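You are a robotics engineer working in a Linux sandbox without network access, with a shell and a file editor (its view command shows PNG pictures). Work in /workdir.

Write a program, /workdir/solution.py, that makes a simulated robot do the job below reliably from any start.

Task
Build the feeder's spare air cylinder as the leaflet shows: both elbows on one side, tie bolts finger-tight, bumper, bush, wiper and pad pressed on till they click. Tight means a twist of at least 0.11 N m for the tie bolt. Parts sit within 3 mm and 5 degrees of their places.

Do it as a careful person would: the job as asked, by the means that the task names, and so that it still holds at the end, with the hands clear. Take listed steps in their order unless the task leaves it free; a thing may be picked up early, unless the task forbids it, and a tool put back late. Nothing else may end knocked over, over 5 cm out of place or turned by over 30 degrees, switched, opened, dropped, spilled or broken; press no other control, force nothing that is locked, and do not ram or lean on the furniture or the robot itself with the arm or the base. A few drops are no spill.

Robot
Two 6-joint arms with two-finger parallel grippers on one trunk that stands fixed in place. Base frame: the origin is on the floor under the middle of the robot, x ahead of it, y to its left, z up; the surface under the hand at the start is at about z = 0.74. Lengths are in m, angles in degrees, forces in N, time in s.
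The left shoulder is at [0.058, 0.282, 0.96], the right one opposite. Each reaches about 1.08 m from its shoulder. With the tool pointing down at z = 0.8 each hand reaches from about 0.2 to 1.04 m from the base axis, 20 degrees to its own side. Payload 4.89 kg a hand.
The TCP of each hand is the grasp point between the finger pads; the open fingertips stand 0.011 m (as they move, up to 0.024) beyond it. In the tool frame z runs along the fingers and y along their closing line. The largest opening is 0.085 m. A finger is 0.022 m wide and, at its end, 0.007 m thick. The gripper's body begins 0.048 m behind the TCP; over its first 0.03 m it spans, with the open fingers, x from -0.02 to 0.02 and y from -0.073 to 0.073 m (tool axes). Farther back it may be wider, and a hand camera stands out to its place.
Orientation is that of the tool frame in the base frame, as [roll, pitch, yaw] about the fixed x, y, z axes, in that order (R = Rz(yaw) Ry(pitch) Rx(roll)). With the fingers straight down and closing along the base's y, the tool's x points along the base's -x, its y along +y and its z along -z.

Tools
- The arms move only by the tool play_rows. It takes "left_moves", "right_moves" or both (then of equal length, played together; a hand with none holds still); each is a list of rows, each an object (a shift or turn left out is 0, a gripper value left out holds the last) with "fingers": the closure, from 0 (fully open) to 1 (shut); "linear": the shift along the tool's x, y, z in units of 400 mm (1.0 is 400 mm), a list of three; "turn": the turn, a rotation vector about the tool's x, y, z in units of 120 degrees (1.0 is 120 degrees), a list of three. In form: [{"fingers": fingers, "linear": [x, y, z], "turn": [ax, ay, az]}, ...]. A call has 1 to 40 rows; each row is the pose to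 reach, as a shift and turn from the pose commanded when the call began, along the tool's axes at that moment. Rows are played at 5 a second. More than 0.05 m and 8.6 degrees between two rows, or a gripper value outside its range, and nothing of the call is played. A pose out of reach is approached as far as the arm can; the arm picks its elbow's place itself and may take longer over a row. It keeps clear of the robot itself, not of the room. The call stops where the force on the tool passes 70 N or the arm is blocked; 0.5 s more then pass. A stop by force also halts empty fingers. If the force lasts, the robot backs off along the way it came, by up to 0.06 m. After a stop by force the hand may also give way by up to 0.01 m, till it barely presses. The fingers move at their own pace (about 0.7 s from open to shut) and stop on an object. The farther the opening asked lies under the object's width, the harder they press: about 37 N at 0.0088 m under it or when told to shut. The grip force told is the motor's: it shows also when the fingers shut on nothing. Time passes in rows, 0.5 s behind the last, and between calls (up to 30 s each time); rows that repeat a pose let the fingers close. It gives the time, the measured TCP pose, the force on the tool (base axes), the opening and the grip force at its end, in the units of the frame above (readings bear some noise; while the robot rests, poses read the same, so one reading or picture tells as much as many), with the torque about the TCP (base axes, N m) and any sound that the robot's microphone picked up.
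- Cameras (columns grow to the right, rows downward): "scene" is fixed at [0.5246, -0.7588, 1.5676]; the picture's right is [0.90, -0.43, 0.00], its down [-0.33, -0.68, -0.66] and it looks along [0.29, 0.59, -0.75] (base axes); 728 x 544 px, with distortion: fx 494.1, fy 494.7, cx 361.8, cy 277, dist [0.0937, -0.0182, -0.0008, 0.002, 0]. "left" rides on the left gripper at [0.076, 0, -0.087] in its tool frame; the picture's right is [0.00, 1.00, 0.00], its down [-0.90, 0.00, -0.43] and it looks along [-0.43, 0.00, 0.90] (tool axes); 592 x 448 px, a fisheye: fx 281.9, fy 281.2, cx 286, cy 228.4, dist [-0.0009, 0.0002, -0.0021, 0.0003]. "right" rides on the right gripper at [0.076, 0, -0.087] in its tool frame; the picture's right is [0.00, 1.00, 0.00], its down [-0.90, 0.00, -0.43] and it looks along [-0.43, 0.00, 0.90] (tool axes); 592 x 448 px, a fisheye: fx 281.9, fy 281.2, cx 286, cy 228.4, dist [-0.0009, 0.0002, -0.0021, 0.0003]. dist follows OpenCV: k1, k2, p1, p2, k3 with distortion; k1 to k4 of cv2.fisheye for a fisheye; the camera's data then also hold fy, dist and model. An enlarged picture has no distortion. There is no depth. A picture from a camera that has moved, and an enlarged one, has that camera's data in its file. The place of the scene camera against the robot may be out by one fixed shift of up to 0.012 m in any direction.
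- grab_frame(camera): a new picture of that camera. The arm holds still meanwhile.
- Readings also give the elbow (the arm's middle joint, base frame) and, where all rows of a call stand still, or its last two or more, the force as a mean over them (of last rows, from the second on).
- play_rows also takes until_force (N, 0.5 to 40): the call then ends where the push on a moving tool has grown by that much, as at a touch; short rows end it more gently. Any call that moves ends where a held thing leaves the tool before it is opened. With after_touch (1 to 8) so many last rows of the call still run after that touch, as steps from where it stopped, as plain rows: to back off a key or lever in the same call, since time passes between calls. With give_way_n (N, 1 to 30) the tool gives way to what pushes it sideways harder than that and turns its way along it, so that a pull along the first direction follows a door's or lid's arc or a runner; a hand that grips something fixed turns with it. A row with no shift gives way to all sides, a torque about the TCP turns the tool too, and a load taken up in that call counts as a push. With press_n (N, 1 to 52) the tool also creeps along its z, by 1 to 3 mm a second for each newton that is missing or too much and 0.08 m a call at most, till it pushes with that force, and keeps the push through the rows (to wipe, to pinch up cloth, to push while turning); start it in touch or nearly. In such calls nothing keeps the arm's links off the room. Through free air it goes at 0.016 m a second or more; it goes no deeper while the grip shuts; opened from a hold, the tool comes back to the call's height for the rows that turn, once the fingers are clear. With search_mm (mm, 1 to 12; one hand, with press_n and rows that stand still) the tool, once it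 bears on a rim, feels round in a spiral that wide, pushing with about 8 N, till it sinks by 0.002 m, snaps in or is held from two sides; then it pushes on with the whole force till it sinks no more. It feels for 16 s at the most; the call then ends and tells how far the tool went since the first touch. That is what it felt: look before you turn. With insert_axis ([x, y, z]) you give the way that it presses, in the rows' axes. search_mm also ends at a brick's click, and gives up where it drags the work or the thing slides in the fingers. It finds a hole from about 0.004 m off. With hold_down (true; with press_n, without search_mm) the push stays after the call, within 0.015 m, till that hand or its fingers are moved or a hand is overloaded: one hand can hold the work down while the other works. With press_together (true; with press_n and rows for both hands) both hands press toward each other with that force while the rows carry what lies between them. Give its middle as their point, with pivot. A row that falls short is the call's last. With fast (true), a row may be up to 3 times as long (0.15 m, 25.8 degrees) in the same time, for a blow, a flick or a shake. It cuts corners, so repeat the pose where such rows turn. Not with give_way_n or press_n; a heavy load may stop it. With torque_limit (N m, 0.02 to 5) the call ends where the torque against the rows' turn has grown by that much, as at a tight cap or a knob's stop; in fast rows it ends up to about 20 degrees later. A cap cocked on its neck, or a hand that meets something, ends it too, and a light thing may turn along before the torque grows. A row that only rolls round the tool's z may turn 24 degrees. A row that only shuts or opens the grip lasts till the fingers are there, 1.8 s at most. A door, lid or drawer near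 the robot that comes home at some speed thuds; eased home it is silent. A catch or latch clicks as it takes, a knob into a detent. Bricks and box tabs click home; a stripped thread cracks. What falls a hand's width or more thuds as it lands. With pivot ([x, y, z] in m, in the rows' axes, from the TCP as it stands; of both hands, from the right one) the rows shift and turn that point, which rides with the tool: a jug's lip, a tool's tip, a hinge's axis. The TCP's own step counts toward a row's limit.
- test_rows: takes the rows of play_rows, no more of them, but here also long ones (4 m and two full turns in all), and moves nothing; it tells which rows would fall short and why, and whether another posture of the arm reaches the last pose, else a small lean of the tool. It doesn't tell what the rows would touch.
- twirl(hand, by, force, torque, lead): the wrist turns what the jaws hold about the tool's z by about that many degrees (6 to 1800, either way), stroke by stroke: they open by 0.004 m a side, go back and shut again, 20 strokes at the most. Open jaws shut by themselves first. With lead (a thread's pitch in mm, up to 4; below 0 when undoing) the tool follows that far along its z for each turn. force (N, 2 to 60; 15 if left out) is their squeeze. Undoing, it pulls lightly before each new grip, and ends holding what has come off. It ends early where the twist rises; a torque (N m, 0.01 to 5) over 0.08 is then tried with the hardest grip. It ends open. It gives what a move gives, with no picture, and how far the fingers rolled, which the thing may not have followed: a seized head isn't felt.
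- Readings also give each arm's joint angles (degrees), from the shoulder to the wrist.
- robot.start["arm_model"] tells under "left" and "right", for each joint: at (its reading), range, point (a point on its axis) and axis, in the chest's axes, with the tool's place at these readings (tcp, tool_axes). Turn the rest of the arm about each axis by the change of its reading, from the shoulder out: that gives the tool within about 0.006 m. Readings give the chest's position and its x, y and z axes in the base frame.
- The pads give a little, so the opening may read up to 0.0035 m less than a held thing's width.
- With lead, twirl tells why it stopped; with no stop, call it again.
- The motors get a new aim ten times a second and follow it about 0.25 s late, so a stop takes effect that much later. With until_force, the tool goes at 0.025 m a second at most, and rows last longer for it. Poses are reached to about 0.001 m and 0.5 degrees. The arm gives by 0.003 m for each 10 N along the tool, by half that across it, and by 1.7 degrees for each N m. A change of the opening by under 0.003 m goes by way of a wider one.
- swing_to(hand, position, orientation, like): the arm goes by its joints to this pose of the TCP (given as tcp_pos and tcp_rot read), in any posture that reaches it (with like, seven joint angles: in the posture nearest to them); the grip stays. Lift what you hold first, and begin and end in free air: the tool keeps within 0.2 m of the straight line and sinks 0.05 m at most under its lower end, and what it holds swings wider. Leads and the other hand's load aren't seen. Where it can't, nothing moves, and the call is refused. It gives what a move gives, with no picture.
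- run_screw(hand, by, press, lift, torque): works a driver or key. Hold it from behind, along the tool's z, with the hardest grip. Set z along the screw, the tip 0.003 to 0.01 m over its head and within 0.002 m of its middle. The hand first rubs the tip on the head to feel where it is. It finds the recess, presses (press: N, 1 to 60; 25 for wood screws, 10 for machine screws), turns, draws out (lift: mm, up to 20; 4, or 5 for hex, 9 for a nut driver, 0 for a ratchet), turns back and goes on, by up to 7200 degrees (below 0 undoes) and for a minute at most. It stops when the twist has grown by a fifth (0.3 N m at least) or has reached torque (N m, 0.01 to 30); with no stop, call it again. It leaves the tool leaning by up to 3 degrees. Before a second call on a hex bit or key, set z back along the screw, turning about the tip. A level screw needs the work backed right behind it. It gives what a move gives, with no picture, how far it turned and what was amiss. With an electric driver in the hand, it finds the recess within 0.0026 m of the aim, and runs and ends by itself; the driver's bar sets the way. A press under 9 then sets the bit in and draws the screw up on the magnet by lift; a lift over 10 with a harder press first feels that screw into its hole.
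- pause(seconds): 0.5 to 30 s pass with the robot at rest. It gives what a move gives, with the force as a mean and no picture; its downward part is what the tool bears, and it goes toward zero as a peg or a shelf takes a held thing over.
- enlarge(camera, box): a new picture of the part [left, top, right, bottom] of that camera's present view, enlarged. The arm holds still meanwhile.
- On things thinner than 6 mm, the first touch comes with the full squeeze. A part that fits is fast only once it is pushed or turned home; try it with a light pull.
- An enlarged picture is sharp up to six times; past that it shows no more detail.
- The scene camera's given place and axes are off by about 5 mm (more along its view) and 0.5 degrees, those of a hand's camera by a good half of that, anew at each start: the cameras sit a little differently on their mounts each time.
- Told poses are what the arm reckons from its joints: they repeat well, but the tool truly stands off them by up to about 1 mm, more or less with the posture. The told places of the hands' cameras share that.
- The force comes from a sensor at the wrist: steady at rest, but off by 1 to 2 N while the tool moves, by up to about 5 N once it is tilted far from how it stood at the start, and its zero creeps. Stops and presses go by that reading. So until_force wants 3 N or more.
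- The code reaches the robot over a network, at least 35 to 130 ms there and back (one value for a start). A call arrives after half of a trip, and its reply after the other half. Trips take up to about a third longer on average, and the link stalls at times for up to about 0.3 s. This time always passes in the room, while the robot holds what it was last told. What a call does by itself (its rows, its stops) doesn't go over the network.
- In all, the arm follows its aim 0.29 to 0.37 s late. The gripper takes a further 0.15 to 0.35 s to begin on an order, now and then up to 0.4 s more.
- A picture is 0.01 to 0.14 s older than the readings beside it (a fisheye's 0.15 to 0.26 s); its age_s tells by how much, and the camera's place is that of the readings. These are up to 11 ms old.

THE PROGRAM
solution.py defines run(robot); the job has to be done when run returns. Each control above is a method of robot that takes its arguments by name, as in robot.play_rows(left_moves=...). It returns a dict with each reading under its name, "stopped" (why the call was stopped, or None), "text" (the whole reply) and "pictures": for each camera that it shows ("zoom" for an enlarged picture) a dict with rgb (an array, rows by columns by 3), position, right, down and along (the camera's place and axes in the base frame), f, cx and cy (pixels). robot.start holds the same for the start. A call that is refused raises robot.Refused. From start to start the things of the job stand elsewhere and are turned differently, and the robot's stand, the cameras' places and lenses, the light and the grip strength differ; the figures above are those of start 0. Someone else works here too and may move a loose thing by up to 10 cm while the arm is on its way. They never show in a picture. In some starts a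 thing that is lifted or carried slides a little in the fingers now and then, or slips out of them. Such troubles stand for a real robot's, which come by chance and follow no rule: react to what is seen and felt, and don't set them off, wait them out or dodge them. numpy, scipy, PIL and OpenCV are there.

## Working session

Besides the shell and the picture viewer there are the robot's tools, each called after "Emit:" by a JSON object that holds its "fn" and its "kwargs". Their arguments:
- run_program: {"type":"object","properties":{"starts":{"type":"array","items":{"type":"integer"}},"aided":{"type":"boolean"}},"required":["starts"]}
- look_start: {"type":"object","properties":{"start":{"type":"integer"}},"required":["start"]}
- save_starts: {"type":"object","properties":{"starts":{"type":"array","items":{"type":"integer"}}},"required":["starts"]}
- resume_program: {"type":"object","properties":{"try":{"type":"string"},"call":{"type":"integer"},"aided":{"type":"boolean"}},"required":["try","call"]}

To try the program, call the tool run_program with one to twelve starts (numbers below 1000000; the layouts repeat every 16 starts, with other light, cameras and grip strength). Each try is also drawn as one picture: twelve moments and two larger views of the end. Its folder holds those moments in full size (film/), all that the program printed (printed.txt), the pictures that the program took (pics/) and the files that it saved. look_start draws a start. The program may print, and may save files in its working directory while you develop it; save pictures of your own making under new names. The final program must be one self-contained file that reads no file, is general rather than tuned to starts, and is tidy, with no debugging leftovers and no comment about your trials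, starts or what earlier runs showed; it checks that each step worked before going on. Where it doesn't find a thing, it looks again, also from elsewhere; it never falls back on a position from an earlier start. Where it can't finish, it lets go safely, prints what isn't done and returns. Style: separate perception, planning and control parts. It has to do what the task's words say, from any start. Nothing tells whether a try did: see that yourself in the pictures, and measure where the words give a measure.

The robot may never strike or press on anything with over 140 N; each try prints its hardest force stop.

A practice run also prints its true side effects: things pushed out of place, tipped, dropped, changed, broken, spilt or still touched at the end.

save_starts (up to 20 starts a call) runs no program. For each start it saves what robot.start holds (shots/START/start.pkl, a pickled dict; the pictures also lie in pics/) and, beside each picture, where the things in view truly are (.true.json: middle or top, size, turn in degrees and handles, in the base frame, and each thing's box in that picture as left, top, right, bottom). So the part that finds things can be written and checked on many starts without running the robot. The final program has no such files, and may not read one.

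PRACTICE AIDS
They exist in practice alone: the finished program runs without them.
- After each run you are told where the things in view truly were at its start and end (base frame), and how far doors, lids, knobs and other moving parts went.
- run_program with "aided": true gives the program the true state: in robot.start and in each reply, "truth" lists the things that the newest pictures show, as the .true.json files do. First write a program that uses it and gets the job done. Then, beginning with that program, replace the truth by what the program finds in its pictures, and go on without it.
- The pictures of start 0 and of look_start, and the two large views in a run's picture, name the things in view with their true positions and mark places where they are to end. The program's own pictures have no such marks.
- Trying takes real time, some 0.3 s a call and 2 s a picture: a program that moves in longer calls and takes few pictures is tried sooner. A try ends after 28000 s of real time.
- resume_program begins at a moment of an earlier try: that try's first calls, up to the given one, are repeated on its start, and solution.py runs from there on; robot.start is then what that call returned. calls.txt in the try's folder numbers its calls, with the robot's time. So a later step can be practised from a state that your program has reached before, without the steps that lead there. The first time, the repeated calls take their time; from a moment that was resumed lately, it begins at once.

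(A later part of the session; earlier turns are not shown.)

```bash
cd /workdir; ls; ls dev; wc -l dev/{a_model,b_shape,d_fit,d1_top,d2_eyes,e_plan,f_ctrl,g_job}.py; cat dev/mk.sh; grep -n "#DEV" dev/*.py
```

```text
__pycache__
dev
pics
runs
shots
solution.py
start0
a_model.py
audit.py
b_shape.py
base.py
cam.py
crop.py
d1_top.py
d2_eyes.py
d_fit.py
dbg.py
e1.py
e2.py
e3.py
e_plan.py
ed.py
f1.py
f10.py
f2.py
f3.py
f4.py
f5.py
f6.py
f7.py
f8.py
f9.py
f_ctrl.py
fl.py
g.py
g_job.py
j1.py
lay.py
lib.py
m1.py
m2.py
m3.py
mc.py
mk.sh
mkres.py
mkres2.py
mkx.py
mont.py
nt.sh
old
rec.py
res_state.py
show.py
solution_dev_last.py
spy.py
t1.py
t10.py
t11.py
t12.py
t13.py
t14.py
t2.py
t3.py
t4.py
t5.py
t6.py
t7.py
t8.py
t9.py
tq.py
tq2.py
tr.sh
wp.py
x0.py
x1.py
x2.py
x3.py
x4.py
x4_plan.py
x5.py
x6.py
   103 dev/a_model.py
   293 dev/b_shape.py
   345 dev/d_fit.py
   209 dev/d1_top.py
   129 dev/d2_eyes.py
   455 dev/e_plan.py
   316 dev/f_ctrl.py
   365 dev/g_job.py
  2215 total
#!/bin/bash
# mk.sh [dev files...]
cd /workdir/dev
cat a_model.py b_shape.py d_fit.py d1_top.py d2_eyes.py e_plan.py f_ctrl.py g_job.py "$@" > ../solution.py
python3 -m py_compile ../solution.py; python3 -m pyflakes ../solution.py 2>/dev/null | head
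dev/d_fit.py:279:        sightings[-1].depth = step[6] #DEV
dev/solution_dev_last.py:630:        sightings[-1].depth = step[6] #DEV
```

```bash
cd /workdir; cat dev/a_model.py dev/f_ctrl.py
```

```text
"""Builds the spare air cylinder on its fixture, step by step as the leaflet shows.

Parts: geometry (shapes of things and of the robot), perception, planning, control, job.
Lengths are in metres and angles in degrees unless a name or a table says otherwise.
"""
from copy import copy
from dataclasses import dataclass, replace

import cv2
import numpy as np
from scipy.spatial import cKDTree
from scipy.spatial.transform import Rotation

# ======================================================================================
# Geometry
# ======================================================================================

MM = 0.001
UP = np.array([0.0, 0.0, 1.0])
TOOL_DOWN = np.diag([-1.0, 1.0, -1.0])
HANDS = ("left", "right")
BENCH_HEIGHT = 0.74
FULL_OPENING = 0.085
TOPPLED, OVERTURNED = 40, 150      # a thing that leans more than this lies on its side, or upside down
CAMERA_PLACE = np.array([0.076, 0.0, -0.087])
CAMERA_LOOK = np.array([-0.43, 0.0, 0.903])


def unit(v):
    return v / (np.linalg.norm(v, axis=-1, keepdims=True) + 1e-12)


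def about_z(angle):
    c, s = np.cos(np.radians(angle)), np.sin(np.radians(angle))
    return np.array([[c, -s, 0.0], [s, c, 0.0], [0.0, 0.0, 1.0]])


def angle_between(a, b):
    return float(np.degrees(np.arccos(np.clip(unit(a) @ unit(b), -1, 1))))


def wrapped(angle, period=360.0):
    return (angle + period / 2) % period - period / 2


@dataclass(frozen=True)
class Frame:
    """A place and an orientation."""
    p: np.ndarray
    R: np.ndarray

    def __matmul__(self, other):
        return Frame(self.p + self.R @ other.p, self.R @ other.R)

    def inverse(self):
        return Frame(-self.R.T @ self.p, self.R.T)

    def to_world(self, points):
        return points @ self.R.T + self.p

    def to_local(self, points):
        return (points - self.p) @ self.R

    def shifted(self, shift):
        return Frame(self.p + shift, self.R)

    def nudged(self, step):
        """Shifted by step[:3] and turned by step[3:] (radians), along its own axes."""
        return self @ Frame(np.asarray(step[:3]), Rotation.from_rotvec(step[3:]).as_matrix())

    def swung(self, pivot, axis, angle):
        turn = Rotation.from_rotvec(np.radians(angle) * axis).as_matrix()
        return Frame(pivot + turn @ (self.p - pivot), turn @ self.R)

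    @property
    def axis(self):
        return self.R[:, 2]

    @property
    def lean(self):
        return angle_between(self.axis, UP)

    @property
    def heading(self):
        return float(np.degrees(np.arctan2(self.R[1, 0], self.R[0, 0])))


def upright(place, heading=0.0):
    return Frame(np.array(place, float), about_z(heading))


def downhill(frame):
    """A leaning frame, turned about its own axis so that its x points down the slope."""
    return frame @ upright([0, 0, 0], np.degrees(np.arctan2(-frame.R[2, 1], -frame.R[2, 0])))


def tool_turn(yaw, tilt, roll=0.0):
    """Fingers down, then tilted to point towards the heading yaw, with the camera underneath."""
    return Rotation.from_euler("ZYX", [yaw, -tilt, roll], degrees=True).as_matrix() @ TOOL_DOWN


def tool_angles(R):
    return Rotation.from_matrix(R @ TOOL_DOWN).as_euler("ZYX", degrees=True) * [1, -1, 1]


# ======================================================================================
# Control
# ======================================================================================

SNUG = 0.07              # N m: a bolt's head has come down on the cap
TIGHT = 0.12             # N m: the 0.11 that makes a bolt tight, and a margin
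LIGHT_GRIP = 15.0        # N: enough to push a part home; a hard grip wrenches at the catches
GIVE = 0.48 * MM         # how far the arm stays behind its aim for each newton that it pushes with


class Trouble(Exception):
    """A step did not work."""


class Ears:
    """Counts the clicks of catches that take, and the pops of those that spring loose."""

    def __init__(self):
        self.clicks = self.pops = 0

    def hear(self, reply):
        self.clicks += reply["text"].count("snap")
        self.pops += reply["text"].count("pop")

    def begin_step(self):
        self.clicks = self.pops = 0

    @property
    def balance(self):
        return self.clicks - self.pops


class Arm:
    """Moves one hand and keeps its readings. aim is the pose that the robot was last told to hold."""

    def __init__(self, robot, hand, readings, ears, planner):
        self.robot, self.hand, self.readings, self.ears, self.planner = robot, hand, readings, ears, planner
        self.model = planner.arms[hand]
        self.part, self.grasp, self.hold = None, None, None
        self.aim = self.tool
        self.squeeze = 2 * LIGHT_GRIP

    def call(self, control, **arguments):
        try:
            reply = getattr(self.robot, control)(**arguments)
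        except self.robot.Refused as refusal:
            self.aim = self.tool
            raise Trouble(f"a move was refused ({refusal})") from refusal
        self.readings.update(reply)
        self.ears.hear(reply)
        return reply

    def reading(self, name):
        return self.readings[f"{self.hand}_{name}"]

    @property
    def tool(self):
        turn = Rotation.from_euler("xyz", self.reading("tcp_rot"), degrees=True)
        return Frame(np.array(self.reading("tcp_pos")), turn.as_matrix())

    @property
    def opening(self):
        return self.reading("opening")

    @property
    def held(self):
        """Where the held part is."""
        return self.tool @ self.hold

    def holds(self, part):
        return -0.0045 < self.opening - part.width * MM < 0.002 and self.reading("finger_force") > 3

    def track_aim(self, asked, touched):
        """The joints stick a little, so a reading near the pose asked for counts only in part."""
        tool = self.tool
        shift, turn = tool.p - asked.p, Rotation.from_matrix(tool.R @ asked.R.T)
        share = np.where((np.abs(shift) > 1.5 * MM) | (touched & (UP > 0)), 1.0, 0.25)
        turn = turn if turn.magnitude() > np.radians(1.0) else Rotation.from_rotvec(0.25 * turn.as_rotvec())
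        self.aim = Frame(asked.p + share * shift, turn.as_matrix() @ asked.R)

    def play(self, poses, **options):
        """Plays the poses as rows; tells why that stopped early, if it did."""
        poses = [pose for a, b in zip([self.aim] + poses, poses) for pose in self.model.between(a, b, 0.045, 8)]
        for first in range(0, len(poses), 40):
            batch = poses[first:first + 40]
            steps = [self.aim.inverse() @ pose for pose in batch]
            rows = [{"linear": (step.p / 0.4).tolist(),
                     "turn": (Rotation.from_matrix(step.R).as_rotvec(degrees=True) / 120).tolist()} for step in steps]
            stopped = self.call("play_rows", **{self.hand + "_moves": rows}, **options)["stopped"]
            if stopped and "now the measured one" in stopped:
                self.aim = self.tool
            else:
                self.track_aim(batch[-1], bool(stopped) or "press_n" in options)
            if self.part and not self.holds(self.part):
                raise Trouble(f"the {self.part.name} left the fingers")
            if stopped:
                return stopped
        return None

    def glide(self, goal, step=0.02, **options):
        return self.play(self.model.between(self.aim, goal, step), **options)

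    def rise(self, height, step=0.02):
        """Goes straight up from where the tool is, as far as the arm reaches."""
        height += max(0.0, self.tool.p[2] - self.aim.p[2])
        poses = self.model.between(self.aim, self.aim.shifted(height * UP), step)
        return self.play([pose for pose in poses if self.model.posture(pose)])

    def feel(self, goal, step=0.004, force=4.5):
        """Moves slowly towards goal; tells whether something was met on the way."""
        return self.glide(goal, step, until_force=force) is not None

    def travel(self, goal):
        """Goes by a clear way to the goal, or as near to it as the arm reaches."""
        goal, load = self.model.within_reach(goal, 0.004), self.part and (self.part.shape, self.hold)
        path = goal and self.planner.route(self.hand, self.aim, goal, self.opening, load)
        if path is None:
            raise Trouble("there is no clear way for the hand")
        stopped = self.play(path + path[-1:])
        if stopped or np.linalg.norm(self.tool.p - goal.p) > 0.015:
            raise Trouble(f"the hand did not arrive ({stopped or 'out of reach'})")

    def set_opening(self, opening):
        closure = float(np.clip(1 - opening / FULL_OPENING, 0, 1))
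        self.call("play_rows", **{self.hand + "_moves": [{"fingers": closure}]})

    def shut(self):
        self.set_opening(0)
        self.squeeze = max(self.reading("finger_force"), LIGHT_GRIP)

    def shut_lightly(self, part):
        """The squeeze grows with the opening asked for, and is full at 8.8 mm under the part's width."""
        self.set_opening((part.width - 1 - 8.8 * LIGHT_GRIP / self.squeeze) * MM)

    def open_wide(self):
        if self.opening < FULL_OPENING - 0.005:
            self.set_opening(FULL_OPENING)

    def press(self, force, rows=6):
        """Pushes straight down with that force."""
        self.play([self.aim] * rows, press_n=force, insert_axis=(-self.aim.R[2]).tolist())
        self.aim = self.aim.shifted(-GIVE * np.clip(self.reading("force")[2], 0, force) * UP)

    def ease(self):
        """Takes most of the push off the tool."""
        behind = self.tool.p[2] - self.aim.p[2]
        if behind > 2 * MM:
            self.glide(self.aim.shifted(0.7 * behind * UP), 0.002)

    def wait(self):
        self.call("pause", seconds=0.5)


def ring_of(radius, count):
    return [radius * about_z(360 * k / count)[:, 0] for k in range(count)]


class Hand(Arm):
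    """The handiwork that the job needs."""

    PECKS = ring_of(1.2 * MM, 6) + ring_of(2.4 * MM, 10)
    PRISING_PATH = [(30, -3.5), (27, -3.5), (27, -3.5), (26, -1.5), (25, 0.5), (24, 2.5), (22, 3.5), (20, 3.5),
                    (20, 3.5), (26, 3.5), (26, 12), (26, 25)]

    def prise(self, frame, way):
        """Slides a fingertip under the seal and pushes that side of it up onto its peg."""
        def pose(away, rise):
            return prising_pose(frame, way.yaw, np.sign(way.tilt), away, rise)

        self.glide(pose(34, 20))
        self.feel(pose(34, -3.5))
        self.play([pose(away, rise) for away, rise in self.PRISING_PATH])

    def grip(self, part, frame, grasp, lightly=False):
        """Comes down on the part from right above it and shuts the fingers."""
        goal = grasp.tool(part, frame)
        self.glide(goal.shifted((overlap(part, frame, goal) + 0.008) * (frame.axis if frame.lean < 12 else UP)))
        if part is SEAL:
            self.glide(goal.shifted(0.005 * UP))
            self.feel(goal.shifted(-0.006 * UP), 0.001, 3)
        else:
            self.straddle(goal)
        if lightly:
            self.shut_lightly(part)
        else:
            self.shut()
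        if not self.holds(part):
            self.set_opening(grasp.opening)
            raise Trouble(f"the fingers did not get the {part.name}")
        hold = self.tool.inverse() @ frame
        if part is not SEAL:
            hold = hold.shifted([0, -hold.to_world((part.grip * MM + grasp.offset[2]) * UP)[1], 0])
        self.part, self.grasp, self.hold = part, grasp, hold

    def let_go(self, opening=None):
        part, self.part = self.part, None
        self.ease()
        self.set_opening(opening or part.width * MM + 0.008)

    def withdraw(self):
        """Lets go and rises till the fingers are clear of the part."""
        height = overlap(self.part, self.held, self.tool)
        self.let_go()
        self.rise(height + 0.022)

    def lift(self, shift):
        """Draws the gripped part off its place, and lets it settle whenever it catches."""
        goal = self.aim.shifted(shift)
        for _ in range(3):
            if not self.feel(goal, 0.005, 6 if self.part.foot else 12):
                return
        self.glide(goal, 0.005)

    def carrying(self, frame):
        """The tool's pose that puts the held part at the frame."""
        return frame @ self.hold.inverse()

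    def height_over(self, seat):
        return (self.held.p[2] - seat.p[2]) / MM

    def peck(self, seat, offset, start, end):
        """Lowers the held part, offset beside its seat, between two heights (mm) or till it bears."""
        def pose(height):
            return self.carrying(seat.shifted(offset + height * MM * UP))

        light = self.part is SEAL or self.part in BOLTS
        self.glide(pose(start))
        for _ in range(4):
            if not self.feel(pose(end), 0.005, 4 if light else 7) or light or self.clicked():
                break
            met = self.height_over(seat)
            self.press(10)
            if self.clicked() or not end < self.height_over(seat) < met - 1.5:
                break
        return self.height_over(seat)

    def lower(self, seat, depth, home):
        """Lowers the held part towards depth (mm over the seat) till it is under home; feels round where it sticks."""
        offset, pecks = np.zeros(3), list(self.PECKS)
        stuck = self.peck(seat, offset, self.height_over(seat), depth)
        while stuck > home and not self.clicked():
            if not pecks:
                return False
            beside = offset + pecks.pop(0)
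            self.rise(0.003)
            height = self.peck(seat, beside, stuck + 3, depth)
            if height < max(stuck - 2.5, home):
                stuck, offset, pecks = height, beside, list(self.PECKS)
        return True

    def clicked(self):
        return self.ears.balance > 0

    def slacken(self):
        if self.reading("finger_force") > 1.7 * LIGHT_GRIP:
            self.shut_lightly(self.part)

    def push_home(self, seat):
        """Pushes the held part over its last millimetres, gently so that nothing springs out again."""
        self.feel(self.aim.shifted(-(self.height_over(seat) + 7) * MM * UP), 0.0008, 11)

    def tamp(self, pose, opening, forces):
        """Presses on something with the fingertips, which meet it near the pose; harder and harder till it clicks."""
        self.set_opening(opening)
        self.travel(pose.shifted(0.015 * UP))
        if self.feel(pose.shifted(-0.012 * UP), 0.002):
            for force in forces:
                if not self.clicked():
                    self.press(force, 10)
        self.ease()
        self.rise(0.025, 0.01)

    def stroke(self, bolt, poses, opening, **limit):
        """Takes a new hold of the bolt's head and turns it; tells whether the twist grew to the limit."""
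        self.glide(poses[0])
        self.shut()
        held = self.holds(bolt)
        stopped = held and self.glide(poses[-1], **limit)
        self.set_opening(opening)
        if not held:
            raise Trouble(f"the fingers did not get {bolt.name}")
        return "torque" in (stopped or "")

    def straddle(self, pose):
        """Comes down with the open fingers on both sides of something."""
        if self.feel(pose) and self.tool.p[2] > pose.p[2] + 0.003:
            raise Trouble("the fingers met something on their way down")

    def tighten(self, bolt, seat, grasp):
        """Runs the bolt down and draws it up till it bears the twist that is wanted.

        A stop at the limit swings the head back a little, so full strokes come last.
        """
        long, firm = (stroke_poses(bolt, seat, grasp, stroke) for stroke in (LONG_STROKE, FIRM_STROKE))
        over = self.model.within_reach(long[1].shifted(0.02 * UP), 0.004)
        self.set_opening(grasp.opening + 0.008)
        self.travel(over)
        self.straddle(long[1])
        self.shut()
        self.set_opening(grasp.opening)
        tight = False
        if any(self.stroke(bolt, long, grasp.opening, torque_limit=SNUG) for _ in range(34)):
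            self.glide(long[1])
            self.straddle(firm[1])
            for _ in range(int(200 / self.squeeze)):
                self.stroke(bolt, firm, grasp.opening)
            tight = any(self.stroke(bolt, firm, grasp.opening, torque_limit=TIGHT) for _ in range(6))
            for _ in range(2):
                self.stroke(bolt, firm, grasp.opening)
            self.glide(firm[1])
        self.glide(long[1])
        self.glide(over)
        if not tight:
            raise Trouble(f"{bolt.name} does not come tight")
```

```bash
cd /workdir; cat dev/g_job.py
```

```text
# ======================================================================================
# The job
# ======================================================================================

class Job:
    """Takes the leaflet's steps in order, and checks each before going on."""

    ATTEMPTS = 7
    SURVEY_SPOTS = {"left": [(0.58, 0.3), (0.88, 0.3), (0.88, 0.0)], "right": [(0.58, -0.36), (0.88, -0.36), (0.58, -0.02)]}

    def __init__(self, robot):
        self.bench = Bench(BENCH_HEIGHT)
        self.planner = Planner(robot.start, self.bench)
        self.eyes = Eyes(robot, self.bench)
        self.ears = Ears()
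        readings = dict(robot.start)
        self.hands = {hand: Hand(robot, hand, readings, self.ears, self.planner) for hand in HANDS}
        self.surveys = 0
        self.first_survey = None
        self.origins = {}
        self.strays = set()
        self.unfinished = []

    def park(self, hand):
        rest = self.planner.rest(hand)
        if np.linalg.norm(self.hands[hand].tool.p - rest.p) > 0.02:
            self.hands[hand].travel(rest)

    def use(self, hand):
        """That hand, with the other one out of its way."""
        self.park(HANDS[1 - HANDS.index(hand)])
        return self.hands[hand]

    # ---- finding things

    def survey(self):
        """Maps the loose things anew, each time from slightly different spots."""
        shift = about_z(130 * self.surveys)[:2, 0] * (0.06 if self.surveys else 0.0)
        self.surveys += 1
        views = []
        for hand, spots in self.SURVEY_SPOTS.items():
            arm = self.use(hand)
            for spot in spots:
                arm.travel(self.planner.lookout(hand, *(spot + shift)))
                arm.open_wide()
                views.append(self.eyes.wide(arm))
        before = {thing: self.bench.places.pop(thing) for thing in self.bench.loose()}
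        survey = Survey(views, self.bench)
        survey.enter_all()
        self.bench.places = {**{thing: frame for thing, frame in before.items() if thing not in BOLTS}, **self.bench.places}
        return survey

    def prepare(self):
        """Maps the bench and calibrates both cameras on the fixture."""
        for hand, arm in self.hands.items():
            arm.glide(self.planner.rest(hand), 0.04)
        survey = self.survey()
        while self.surveys < 3 and not all(thing in self.bench.places for thing in (FIXTURE, *RACKS, *LEAFLET_ORDER)):
            survey = self.survey()
        if FIXTURE not in self.bench.places:
            raise Trouble("the fixture was not found")
        sightings = [self.calibrate(self.use(hand)) for hand in HANDS]
        self.bench.places[FIXTURE] = Frame(np.mean([sighting.frame.p for sighting in sightings], axis=0),
                                           Rotation.from_matrix([s.frame.R for s in sightings]).mean().as_matrix())
        for view in survey.views:
            view.frame = view.frame.nudged(self.eyes.mounts[view.hand])
        survey.refine()
        self.first_survey = survey

    def calibrate(self, arm):
        for _ in range(3):
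            views = []
            for pose in self.planner.viewpoints(arm.hand, self.bench.fixture.p + 0.04 * UP):
                arm.travel(pose)
                views.append(self.eyes.close_up(arm, FIXTURE.shape, self.bench.fixture, 0.016, (0.035, 1)))
            sighting = self.eyes.calibrate(arm.hand, views)
            if sighting.support > 0.5:
                self.bench.places[FIXTURE] = sighting.frame
                return sighting
        raise Trouble("the fixture could not be measured")

    def search_seat(self, arm, part):
        """Looks for the part on the assembly from two sides, and maps it if it is there; tells whether it is."""
        for pose in list(self.planner.viewpoints(arm.hand, self.bench.seat(part).p + part.grip * MM * UP))[:2]:
            arm.travel(pose)
            arm.open_wide()
            sighting = self.eyes.at_seat(arm, part)
            if sighting.support > SURE and self.bench.threaded(part, sighting.frame):
                self.bench.places[part] = sighting.frame
                return True
        self.bench.places.pop(part, None)
        return False

    def examine(self, part, spot):
        """Looks at a spot from all sides, and maps the part if it lies there; tells whether it does."""
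        arm, views = self.use("left" if spot[1] > 0 else "right"), []
        for pose in list(self.planner.viewpoints(arm.hand, spot)):
            arm.travel(pose)
            arm.open_wide()
            views.append(self.eyes.around(arm, part, spot))
        self.bench.places.pop(part, None)
        frame = measure_fallen(views, part, spot, self.bench)
        if frame:
            self.bench.places[part] = frame
        return frame is not None

    def search(self, part, survey):
        """Looks for a part that may have fallen: where the survey hints at it, where it came from, on the assembly."""
        mapped, origin = ([frame.to_world(part.shape.heart)] if frame else []
                          for frame in (self.bench.places.get(part), self.origins.get(part)))
        spots = mapped + survey.hints(self.first_survey, part) + origin
        if not (any(self.examine(part, spot) for spot in spots) or self.search_seat(self.use("right"), part)):
            raise Trouble(f"the {part.name} was not found")
        survey.enter_surroundings()

    def locate(self, part):
        """Makes sure that the part, and what stands round it, are where the map has them."""
        frame = self.bench.places.get(part)
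        if frame and self.bench.threaded(part, frame):
            if part not in self.strays or self.search_seat(self.use("right"), part):
                return
        elif frame and part not in self.strays:
            arm = self.use("left" if frame.p[1] > 0 else "right")
            arm.travel(self.planner.lookout(arm.hand, frame.p[0] - 0.02, frame.p[1]))
            gone = self.eyes.missing(self.eyes.wide(arm))
            if not gone:
                return
            for thing in gone:
                del self.bench.places[thing]
        survey = self.survey()
        if part not in self.bench.places or (part in self.strays and part not in BOLTS):
            self.search(part, survey)

    def sight(self, arm, part):
        """Measures the part from just above it."""
        sighting = self.eyes.standing(arm, part)
        if sighting.support < 0.5:
            del self.bench.places[part]
            raise Trouble(f"the {part.name} is not where it was")
        leaning_seal = part is SEAL and sighting.frame.lean > 4
        self.bench.places[part] = downhill(sighting.frame) if leaning_seal else sighting.frame
        return self.bench.places[part]

    # ---- fetching a part

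    def prise_seal(self):
        """The seal sits too close round its peg to be gripped till one side of it is lifted."""
        way = self.planner.prising(self.bench.places[SEAL])
        if way is None:
            raise Trouble("there is no room to get at the seal")
        arm, side = self.use(way.hand), np.sign(way.tilt)
        arm.set_opening(way.opening)
        arm.travel(prising_pose(self.bench.places[SEAL], way.yaw, side, 34, 30))
        frame = self.sight(arm, SEAL)
        if self.bench.on_peg(frame):
            self.bench.places[SEAL] = prised(frame, way.yaw, side)
            arm.prise(frame, way)

    def take(self, part, grasp):
        """Grips the part and, unless it is on the assembly already, lifts it clear."""
        arm, planned = self.use(grasp.hand), grasp.tool(part, self.bench.places[part])
        arm.set_opening(grasp.opening)
        arm.travel(planned.shifted((overlap(part, self.bench.places[part], planned) + 0.028) * UP))
        frame = self.sight(arm, part)
        turned = np.degrees(Rotation.from_matrix(planned.R.T @ grasp.tool(part, frame).R).magnitude())
        if turned > 20 or (part is SEAL and self.bench.on_peg(frame)) or not self.planner.still_clear(part, frame, grasp):
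            raise Trouble(f"the {part.name} does not lie as expected")
        arm.grip(part, frame, grasp, lightly=part.clicks and self.bench.threaded(part, frame))
        del self.bench.places[part]
        if not self.bench.threaded(part, frame):
            self.origins[part] = frame
        if part is SEAL or not self.bench.threaded(part, frame):
            arm.lift(lift_for(part) * (frame.axis if part in BOLTS and frame.lean < TOPPLED else UP))
        return arm

    def set_down(self, arm, frame):
        part = arm.part
        arm.travel(arm.carrying(frame.shifted(lift_for(part) * UP)))
        if part in BOLTS and frame.lean < TOPPLED:
            arm.lower(frame, -4, 4)
        else:
            arm.peck(frame, np.zeros(3), 20, -4)
        self.bench.places[part] = frame
        arm.withdraw()

    def fetch(self, part):
        """Takes the part in a way that lets it be fitted; gives the hand and the seat, turned to suit."""
        if part is SEAL and self.bench.on_peg(self.bench.places[part]):
            self.prise_seal()
        for _ in range(5):
            _, take, fit = self.planner.transfer(part, self.bench.places[part])
            if take:
                return self.take(part, take), self.bench.seat(part) @ upright([0, 0, 0], fit.yaw - take.yaw)
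            take, place = self.planner.detour(part, self.bench.places[part]) or (None, None)
            if take is None:
                break
            self.set_down(self.take(part, take), place)
            if place.lean > TOPPLED and not self.examine(part, place.to_world(part.shape.heart)):
                raise Trouble(f"the {part.name} did not stay where it was put")
        raise Trouble(f"there is no room to take the {part.name}")

    # ---- fitting a part

    def regauge(self, arm):
        """Measures how the part sits in the fingers."""
        sighting, view = self.eyes.in_hand(arm)
        if sighting.score > 0.65:
            if sighting.frame.lean > 12 and arm.part not in BOLTS:
                raise Trouble(f"the {arm.part.name} sits askew in the fingers")
            arm.hold = arm.tool.inverse() @ sighting.frame
        return view

    def insert(self, arm, seat, anew):
        """Brings the held part down to its seat: from where it is if that is on the way, else from above.

        The wiper is left short of its click, since a grip on it then may wrench the bush loose.
        """
        part = arm.part
        pushed = part.clicks and part is not WIPER
        depth, home = (4, 6) if part.clicks else (-4, 13 if part is SEAL else 2.2)
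        for from_above in (anew or not self.bench.threaded(part, arm.held), True):
            if from_above:
                arm.travel(arm.carrying(seat.shifted((part.entry * MM + HOVER) * UP)))
                view = self.regauge(arm)
                if part in BOLTS and not arm.lower(seat.shifted(self.eyes.bolt_hole(arm, view)), part.entry - 8, part.entry - 4):
                    continue
            if pushed:
                arm.slacken()
            if arm.lower(seat, depth, home):
                if pushed and not arm.clicked():
                    arm.push_home(seat)
                return
        raise Trouble(f"the {part.name} does not go home")

    def tamp_seal(self, arm):
        yaw, opening = tool_angles(arm.aim.R)[0], 0.052
        place = self.bench.seat(SEAL).p + (SEAL.shape.height + fingertip(opening)) * UP
        for turn in (0, -90 * np.sign(yaw or 1)):
            arm.tamp(Frame(place, tool_turn(yaw + turn, 0)), opening, [6])

    def confirm(self, arm, part):
        """Looks whether the part that was let go sits on its seat."""
        sighting = self.eyes.at_seat(arm, part)
        if part is SEAL and self.bench.threaded(part, sighting.frame) and not self.bench.seated(part, sighting.frame):
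            self.tamp_seal(arm)
            sighting = self.eyes.at_seat(arm, part)
        if sighting.support > SURE:
            self.bench.places[part] = sighting.frame
        elif not self.search_seat(arm, part):
            raise Trouble(f"the {part.name} is not on the assembly")
        if not self.bench.seated(part, self.bench.places[part]):
            raise Trouble(f"the {part.name} does not sit right")
        if part.clicks:
            raise Trouble(f"the {part.name} has not clicked")

    def press_again(self, part, above):
        """Grips a part that may have sprung loose under a later one, and pushes it home."""
        seat, grasp = self.bench.seat(part), self.planner.regripping(part, above)
        if grasp is None:
            raise Trouble(f"there is no room to press the {part.name} again")
        arm, rise = self.use(grasp.hand), part.entry * MM + HOVER
        arm.set_opening(grasp.opening)
        arm.travel(grasp.tool(part, seat).shifted(rise * UP))
        arm.grip(part, seat, grasp, lightly=True)
        arm.push_home(seat.shifted(-0.002 * UP))
        arm.let_go(grasp.opening)
        arm.rise(rise)

    def attempt(self, part, anew=False):
        arm, seat = self.fetch(part)
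        self.insert(arm, seat, anew)
        self.bench.places[part] = self.bench.seat(part)
        on_top = arm.tool.shifted(overlap(part, arm.held, arm.tool) * UP)
        arm.withdraw()
        for beneath in CLICKED_BENEATH.get(part, ()):
            if self.ears.pops and self.ears.balance < part.clicks:
                self.press_again(beneath, part)
        if part.clicks and not arm.clicked():
            self.use(arm.hand).tamp(on_top, max(part.width - 14, 20) * MM, [12, 18])
        if not (part.clicks and arm.clicked()):
            self.confirm(arm, part)

    def fell_home(self, part):
        """Whether a part that was lost has been found right on its seat, with nothing more to be done to it."""
        return (part in self.strays and part is not CAP and self.ears.balance >= part.clicks
                and self.bench.seated(part, self.bench.places[part]))

    def free_hands(self):
        """Puts down what a hand still holds, and notes where a part that it has lost may be."""
        for arm in self.hands.values():
            part = arm.part
            if part is None:
                continue
            if arm.holds(part):
                origin = self.origins.get(part) or upright(self.planner.free_spots(arm.hand, part)[0])
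                pegged = part.foot and part not in BOLTS
                self.set_down(arm, pegged and self.planner.putting_down(part, arm.grasp) or origin)
                continue
            self.strays.add(part)
            if np.linalg.norm((arm.held.p - self.bench.seat(part).p)[:2]) < 0.012:
                self.bench.places[part] = self.bench.seat(part)
            arm.let_go()

    def fit(self, part):
        self.ears.begin_step()
        for attempt in range(self.ATTEMPTS):
            if attempt == 3:
                self.strays.add(part)
            try:
                self.free_hands()
                self.locate(part)
                if not self.fell_home(part):
                    self.attempt(part)
                return self.bench.enter_fitted(part)
            except Trouble as trouble:
                print(f"Trying again: {trouble}.")
        raise Trouble(f"the {part.name} could not be fitted")

    def reset(self, bolt):
        """Draws a bolt that does not bite and sets it in anew."""
        self.bench.fitted.discard(bolt)
        try:
            self.attempt(bolt, anew=True)
            self.bench.enter_fitted(bolt)
        except Trouble:
            self.fit(bolt)

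    def tighten(self, bolt):
        for turn in range(4):
            if turn == 2:
                self.reset(bolt)
            try:
                grasp = self.planner.turning(bolt)
                if grasp is None:
                    raise Trouble(f"no hand can turn {bolt.name}")
                return self.use(grasp.hand).tighten(bolt, self.bench.seat(bolt), grasp)
            except Trouble as trouble:
                print(f"Trying again: {trouble}.")
        self.unfinished.append(f"{bolt.name} is not tight")

    def build(self):
        self.prepare()
        for part in LEAFLET_ORDER:
            self.fit(part)
            if part is BOLTS[-1]:
                for bolt in BOLTS:
                    self.tighten(bolt)

    def leave(self):
        self.free_hands()
        for hand in HANDS:
            self.park(hand)


def run(robot):
    job = Job(robot)
    for stage in (job.build, job.leave):
        try:
            stage()
        except Trouble as trouble:
            print(f"Stopped: {trouble}.")
    undone = [f"the {part.name} is not fitted" for part in LEAFLET_ORDER if part not in job.bench.fitted] + job.unfinished
    print("Not done: " + "; ".join(undone) + "." if undone else "The cylinder is built.")
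```

```bash
cd /workdir; dev/mk.sh rec.py spy.py; wc -l solution.py; cat dev/spy.py dev/rec.py | head -120
```

```text
2301 solution.py


# ---- dev logging
def _spy():
    global run
    real_run = run
    R = []
    def note(*a): R[0].note(*a)
    def wrap(cls, name, after):
        f = getattr(cls, name)
        def g(s, *a, **k):
            pre = after(s, None, None, *a) if after.__name__.startswith('pre_') else None
            r = f(s, *a, **k)
            after(s, pre if pre is not None else True, r, *a)
            return r
        setattr(cls, name, g)
    def tr(name):
        return [(t['centre'], t['foot_top_z'][0], t['tilt']) for t in R[0].last.get('truth') or [] if t['name'] in name and 'bolt' not in name]
    def snap(s, kind, arm, part=None):
        b = s.bench
        R[0].pics[-1].setdefault('ctx', dict(kind=kind, part=part and part.name, mounts={h: m.copy() for h, m in s.mounts.items()}, places={t.name: (f.p, f.R) for t, f in b.places.items()}, fitted=[p.name for p in b.fitted], hold=arm and arm.part and (arm.hold.p, arm.hold.R)))
    def standing(s, pre, r, arm, part): snap(s, 'standing', arm, part); note(' seen', part.name, arm.hand[0], tool_angles(arm.tool.R).round(), rel(r.frame, s.bench.places[part]), round(r.support, 2), *tr(part.name))
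    def in_hand(s, pre, r, arm): snap(s, 'in_hand', arm, arm.part); note(' hand', tool_angles(arm.tool.R).round(), rel(r[0].frame, arm.held), round(r[0].support, 2), round(r[0].detail, 2))
    def at_seat(s, pre, r, arm, part): snap(s, 'at_seat', arm, part); note(' placed', rel(r.frame, s.bench.seat(part)), round(r.support, 2), 'clicks', arm.ears.balance, *tr(part.name))
    def hole(s, pre, r, arm, view): note(' hole', r * 1000)
    def calib(s, pre, r, hand, views): note('calib', hand, len(views), s.mounts[hand] * 1000, r.frame.p * 1000, round(r.frame.heading, 2), round(r.support, 2))
    def missing(s, pre, r, view):
        snap(s, 'missing', None)
        if r: note(' GONE', [(t.name, [view.colour_share(s.bench.places[t].to_world(t.face.points()), c, s.bench.bodies(t)) for c in (t.face.colour, 'teal')]) for t in r])
    def peck(s, pre, r, seat, offset, a, b): note('  peck', offset[:2] * 1000, rel(s.held, seat), s.reading('force'), s.ears.balance)
    def pre_tighten(s, pre, r, bolt, seat, grasp):
        if pre is None: return R[0].n
        note(' tighten', bolt.name, grasp.hand[0], r, 'calls', R[0].n - pre)
    def pre_survey(s, pre, r):
        if pre is None: return dict(s.bench.places)
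        b = s.bench
        note('survey', 'missing', [t.name for t in (FIXTURE, *RACKS, *LEAFLET_ORDER) if t not in b.places], 'changed', [(t.name, f.p.round(3).tolist()) for t, f in b.places.items() if pre and (t not in pre or np.linalg.norm(pre[t].p - f.p) > 0.006)])
        pickle.dump(dict(edges=b.edges, clutter=b.clutter, places={t.name: (f.p, f.R) for t, f in b.places.items()}), open('map.pkl' if s.surveys == 1 else f'map{s.surveys}.pkl', 'wb'))
    def truth(part):
        return [(t['centre'], t['tilt']) for t in R[0].last.get('truth') or [] if t['name'] in part.name and (t['tilt'] > 10 or 'bolt' not in part.name)]
    def desc(part, f): return f and f'mid={f.to_world(part.shape.height / 2 * UP).round(3).tolist()} lean={f.lean:.0f} head={f.heading:.0f}'
    def around(s, pre, r, arm, part, spot): snap(s, 'examine', None, part); R[0].pics[-1]['ctx']['spot'] = spot
    def examine(s, pre, r, part, spot): note('EXAMINE', part.name, spot.round(3).tolist(), desc(part, s.bench.places.get(part)), *truth(part))
    def detour(s, pre, r, part, frame): note('DETOUR', part.name, desc(part, frame), '->', r and (r[0].hand[0], r[0].yaw, r[0].tilt, round(r[0].cost, 1), desc(part, r[1])))
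    for cls, name, f in ((Eyes, 'around', around), (Job, 'examine', examine), (Planner, 'detour', detour), (Eyes, 'standing', standing), (Eyes, 'in_hand', in_hand), (Eyes, 'at_seat', at_seat), (Eyes, 'bolt_hole', hole), (Eyes, 'calibrate', calib), (Eyes, 'missing', missing), (Hand, 'peck', peck), (Hand, 'tighten', pre_tighten), (Job, 'survey', pre_survey)): wrap(cls, name, f)
    def run(robot):
        import builtins
        globals()['print'] = lambda *a: (builtins.print(f'[{R[0].n}]', *a), note('PRINT', *a))
        R.append(Rec(robot)); t0 = time.time()
        try: real_run(R[0])
        except Exception: print(traceback.format_exc())
        R[0].grab_frame(camera='scene'); R[0].save(); print('calls', R[0].n, 'real', round(time.time() - t0), 'cpu', round(time.process_time()))
_spy()


import pickle, base64, traceback, time
np.set_printoptions(precision=2, suppress=True, linewidth=200)
class Rec:
    """dev wrapper: logs calls and pictures"""
    def __init__(s, robot):
        s._r = robot; s.start = robot.start; s.Refused = robot.Refused; s.last = dict(robot.start); s.n = 0; s.pics = []; s.f = open('trace.txt', 'w'); s.truth = {}
    def __getattr__(s, name):
        def f(**k):
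            s.n += 1
            r = getattr(s._r, name)(**k)
            s.last.update(r)
            h = k.get('hand') or ('left' if 'left_moves' in k else 'right' if 'right_moves' in k else None)
            opt = {a: b for a, b in k.items() if not a.endswith('_moves') and a != 'insert_axis'}
            extra = [x for x in r['text'].split('\n') if not x.startswith(('left_', 'right_', 'chest', 't:', 'left joints', 'right joints'))]
            line = f"{s.n} {name} {opt}"
            if h:
                rows = k.get(h + '_moves', [])
                line += f" {h[0]} n={len(rows)} t={r['t']} {r[h+'_tcp_pos']} {r[h+'_tcp_rot']} F{r[h+'_force']} T{r[h+'_torque']} o={r[h+'_opening']} g={r[h+'_finger_force']}"
            s.f.write(line + ' ' + ' | '.join(extra) + '\n'); s.f.flush()
            for c, p in (r.get('pictures') or {}).items():
                q = dict(p); q['jpg'] = cv2.imencode('.png', np.ascontiguousarray(q.pop('rgb')))[1]
                s.pics.append(dict(q, n=s.n, cam=k.get('camera'), truth=r.get('truth'), readings={a: b for a, b in s.last.items() if a.startswith(('left_', 'right_'))}))
            return r
        return f
    def note(s, *a):
        t = ' '.join(str(x) for x in a); s.f.write(f'## [{s.n}] ' + t + '\n'); s.f.flush()
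    def save(s):
        pickle.dump(s.pics, open('log.pkl', 'wb'))
def rel(a, b):
    d = b.inverse() @ a
    return f"d={d.p*1000} r={Rotation.from_matrix(d.R).as_rotvec(degrees=True)}"
```

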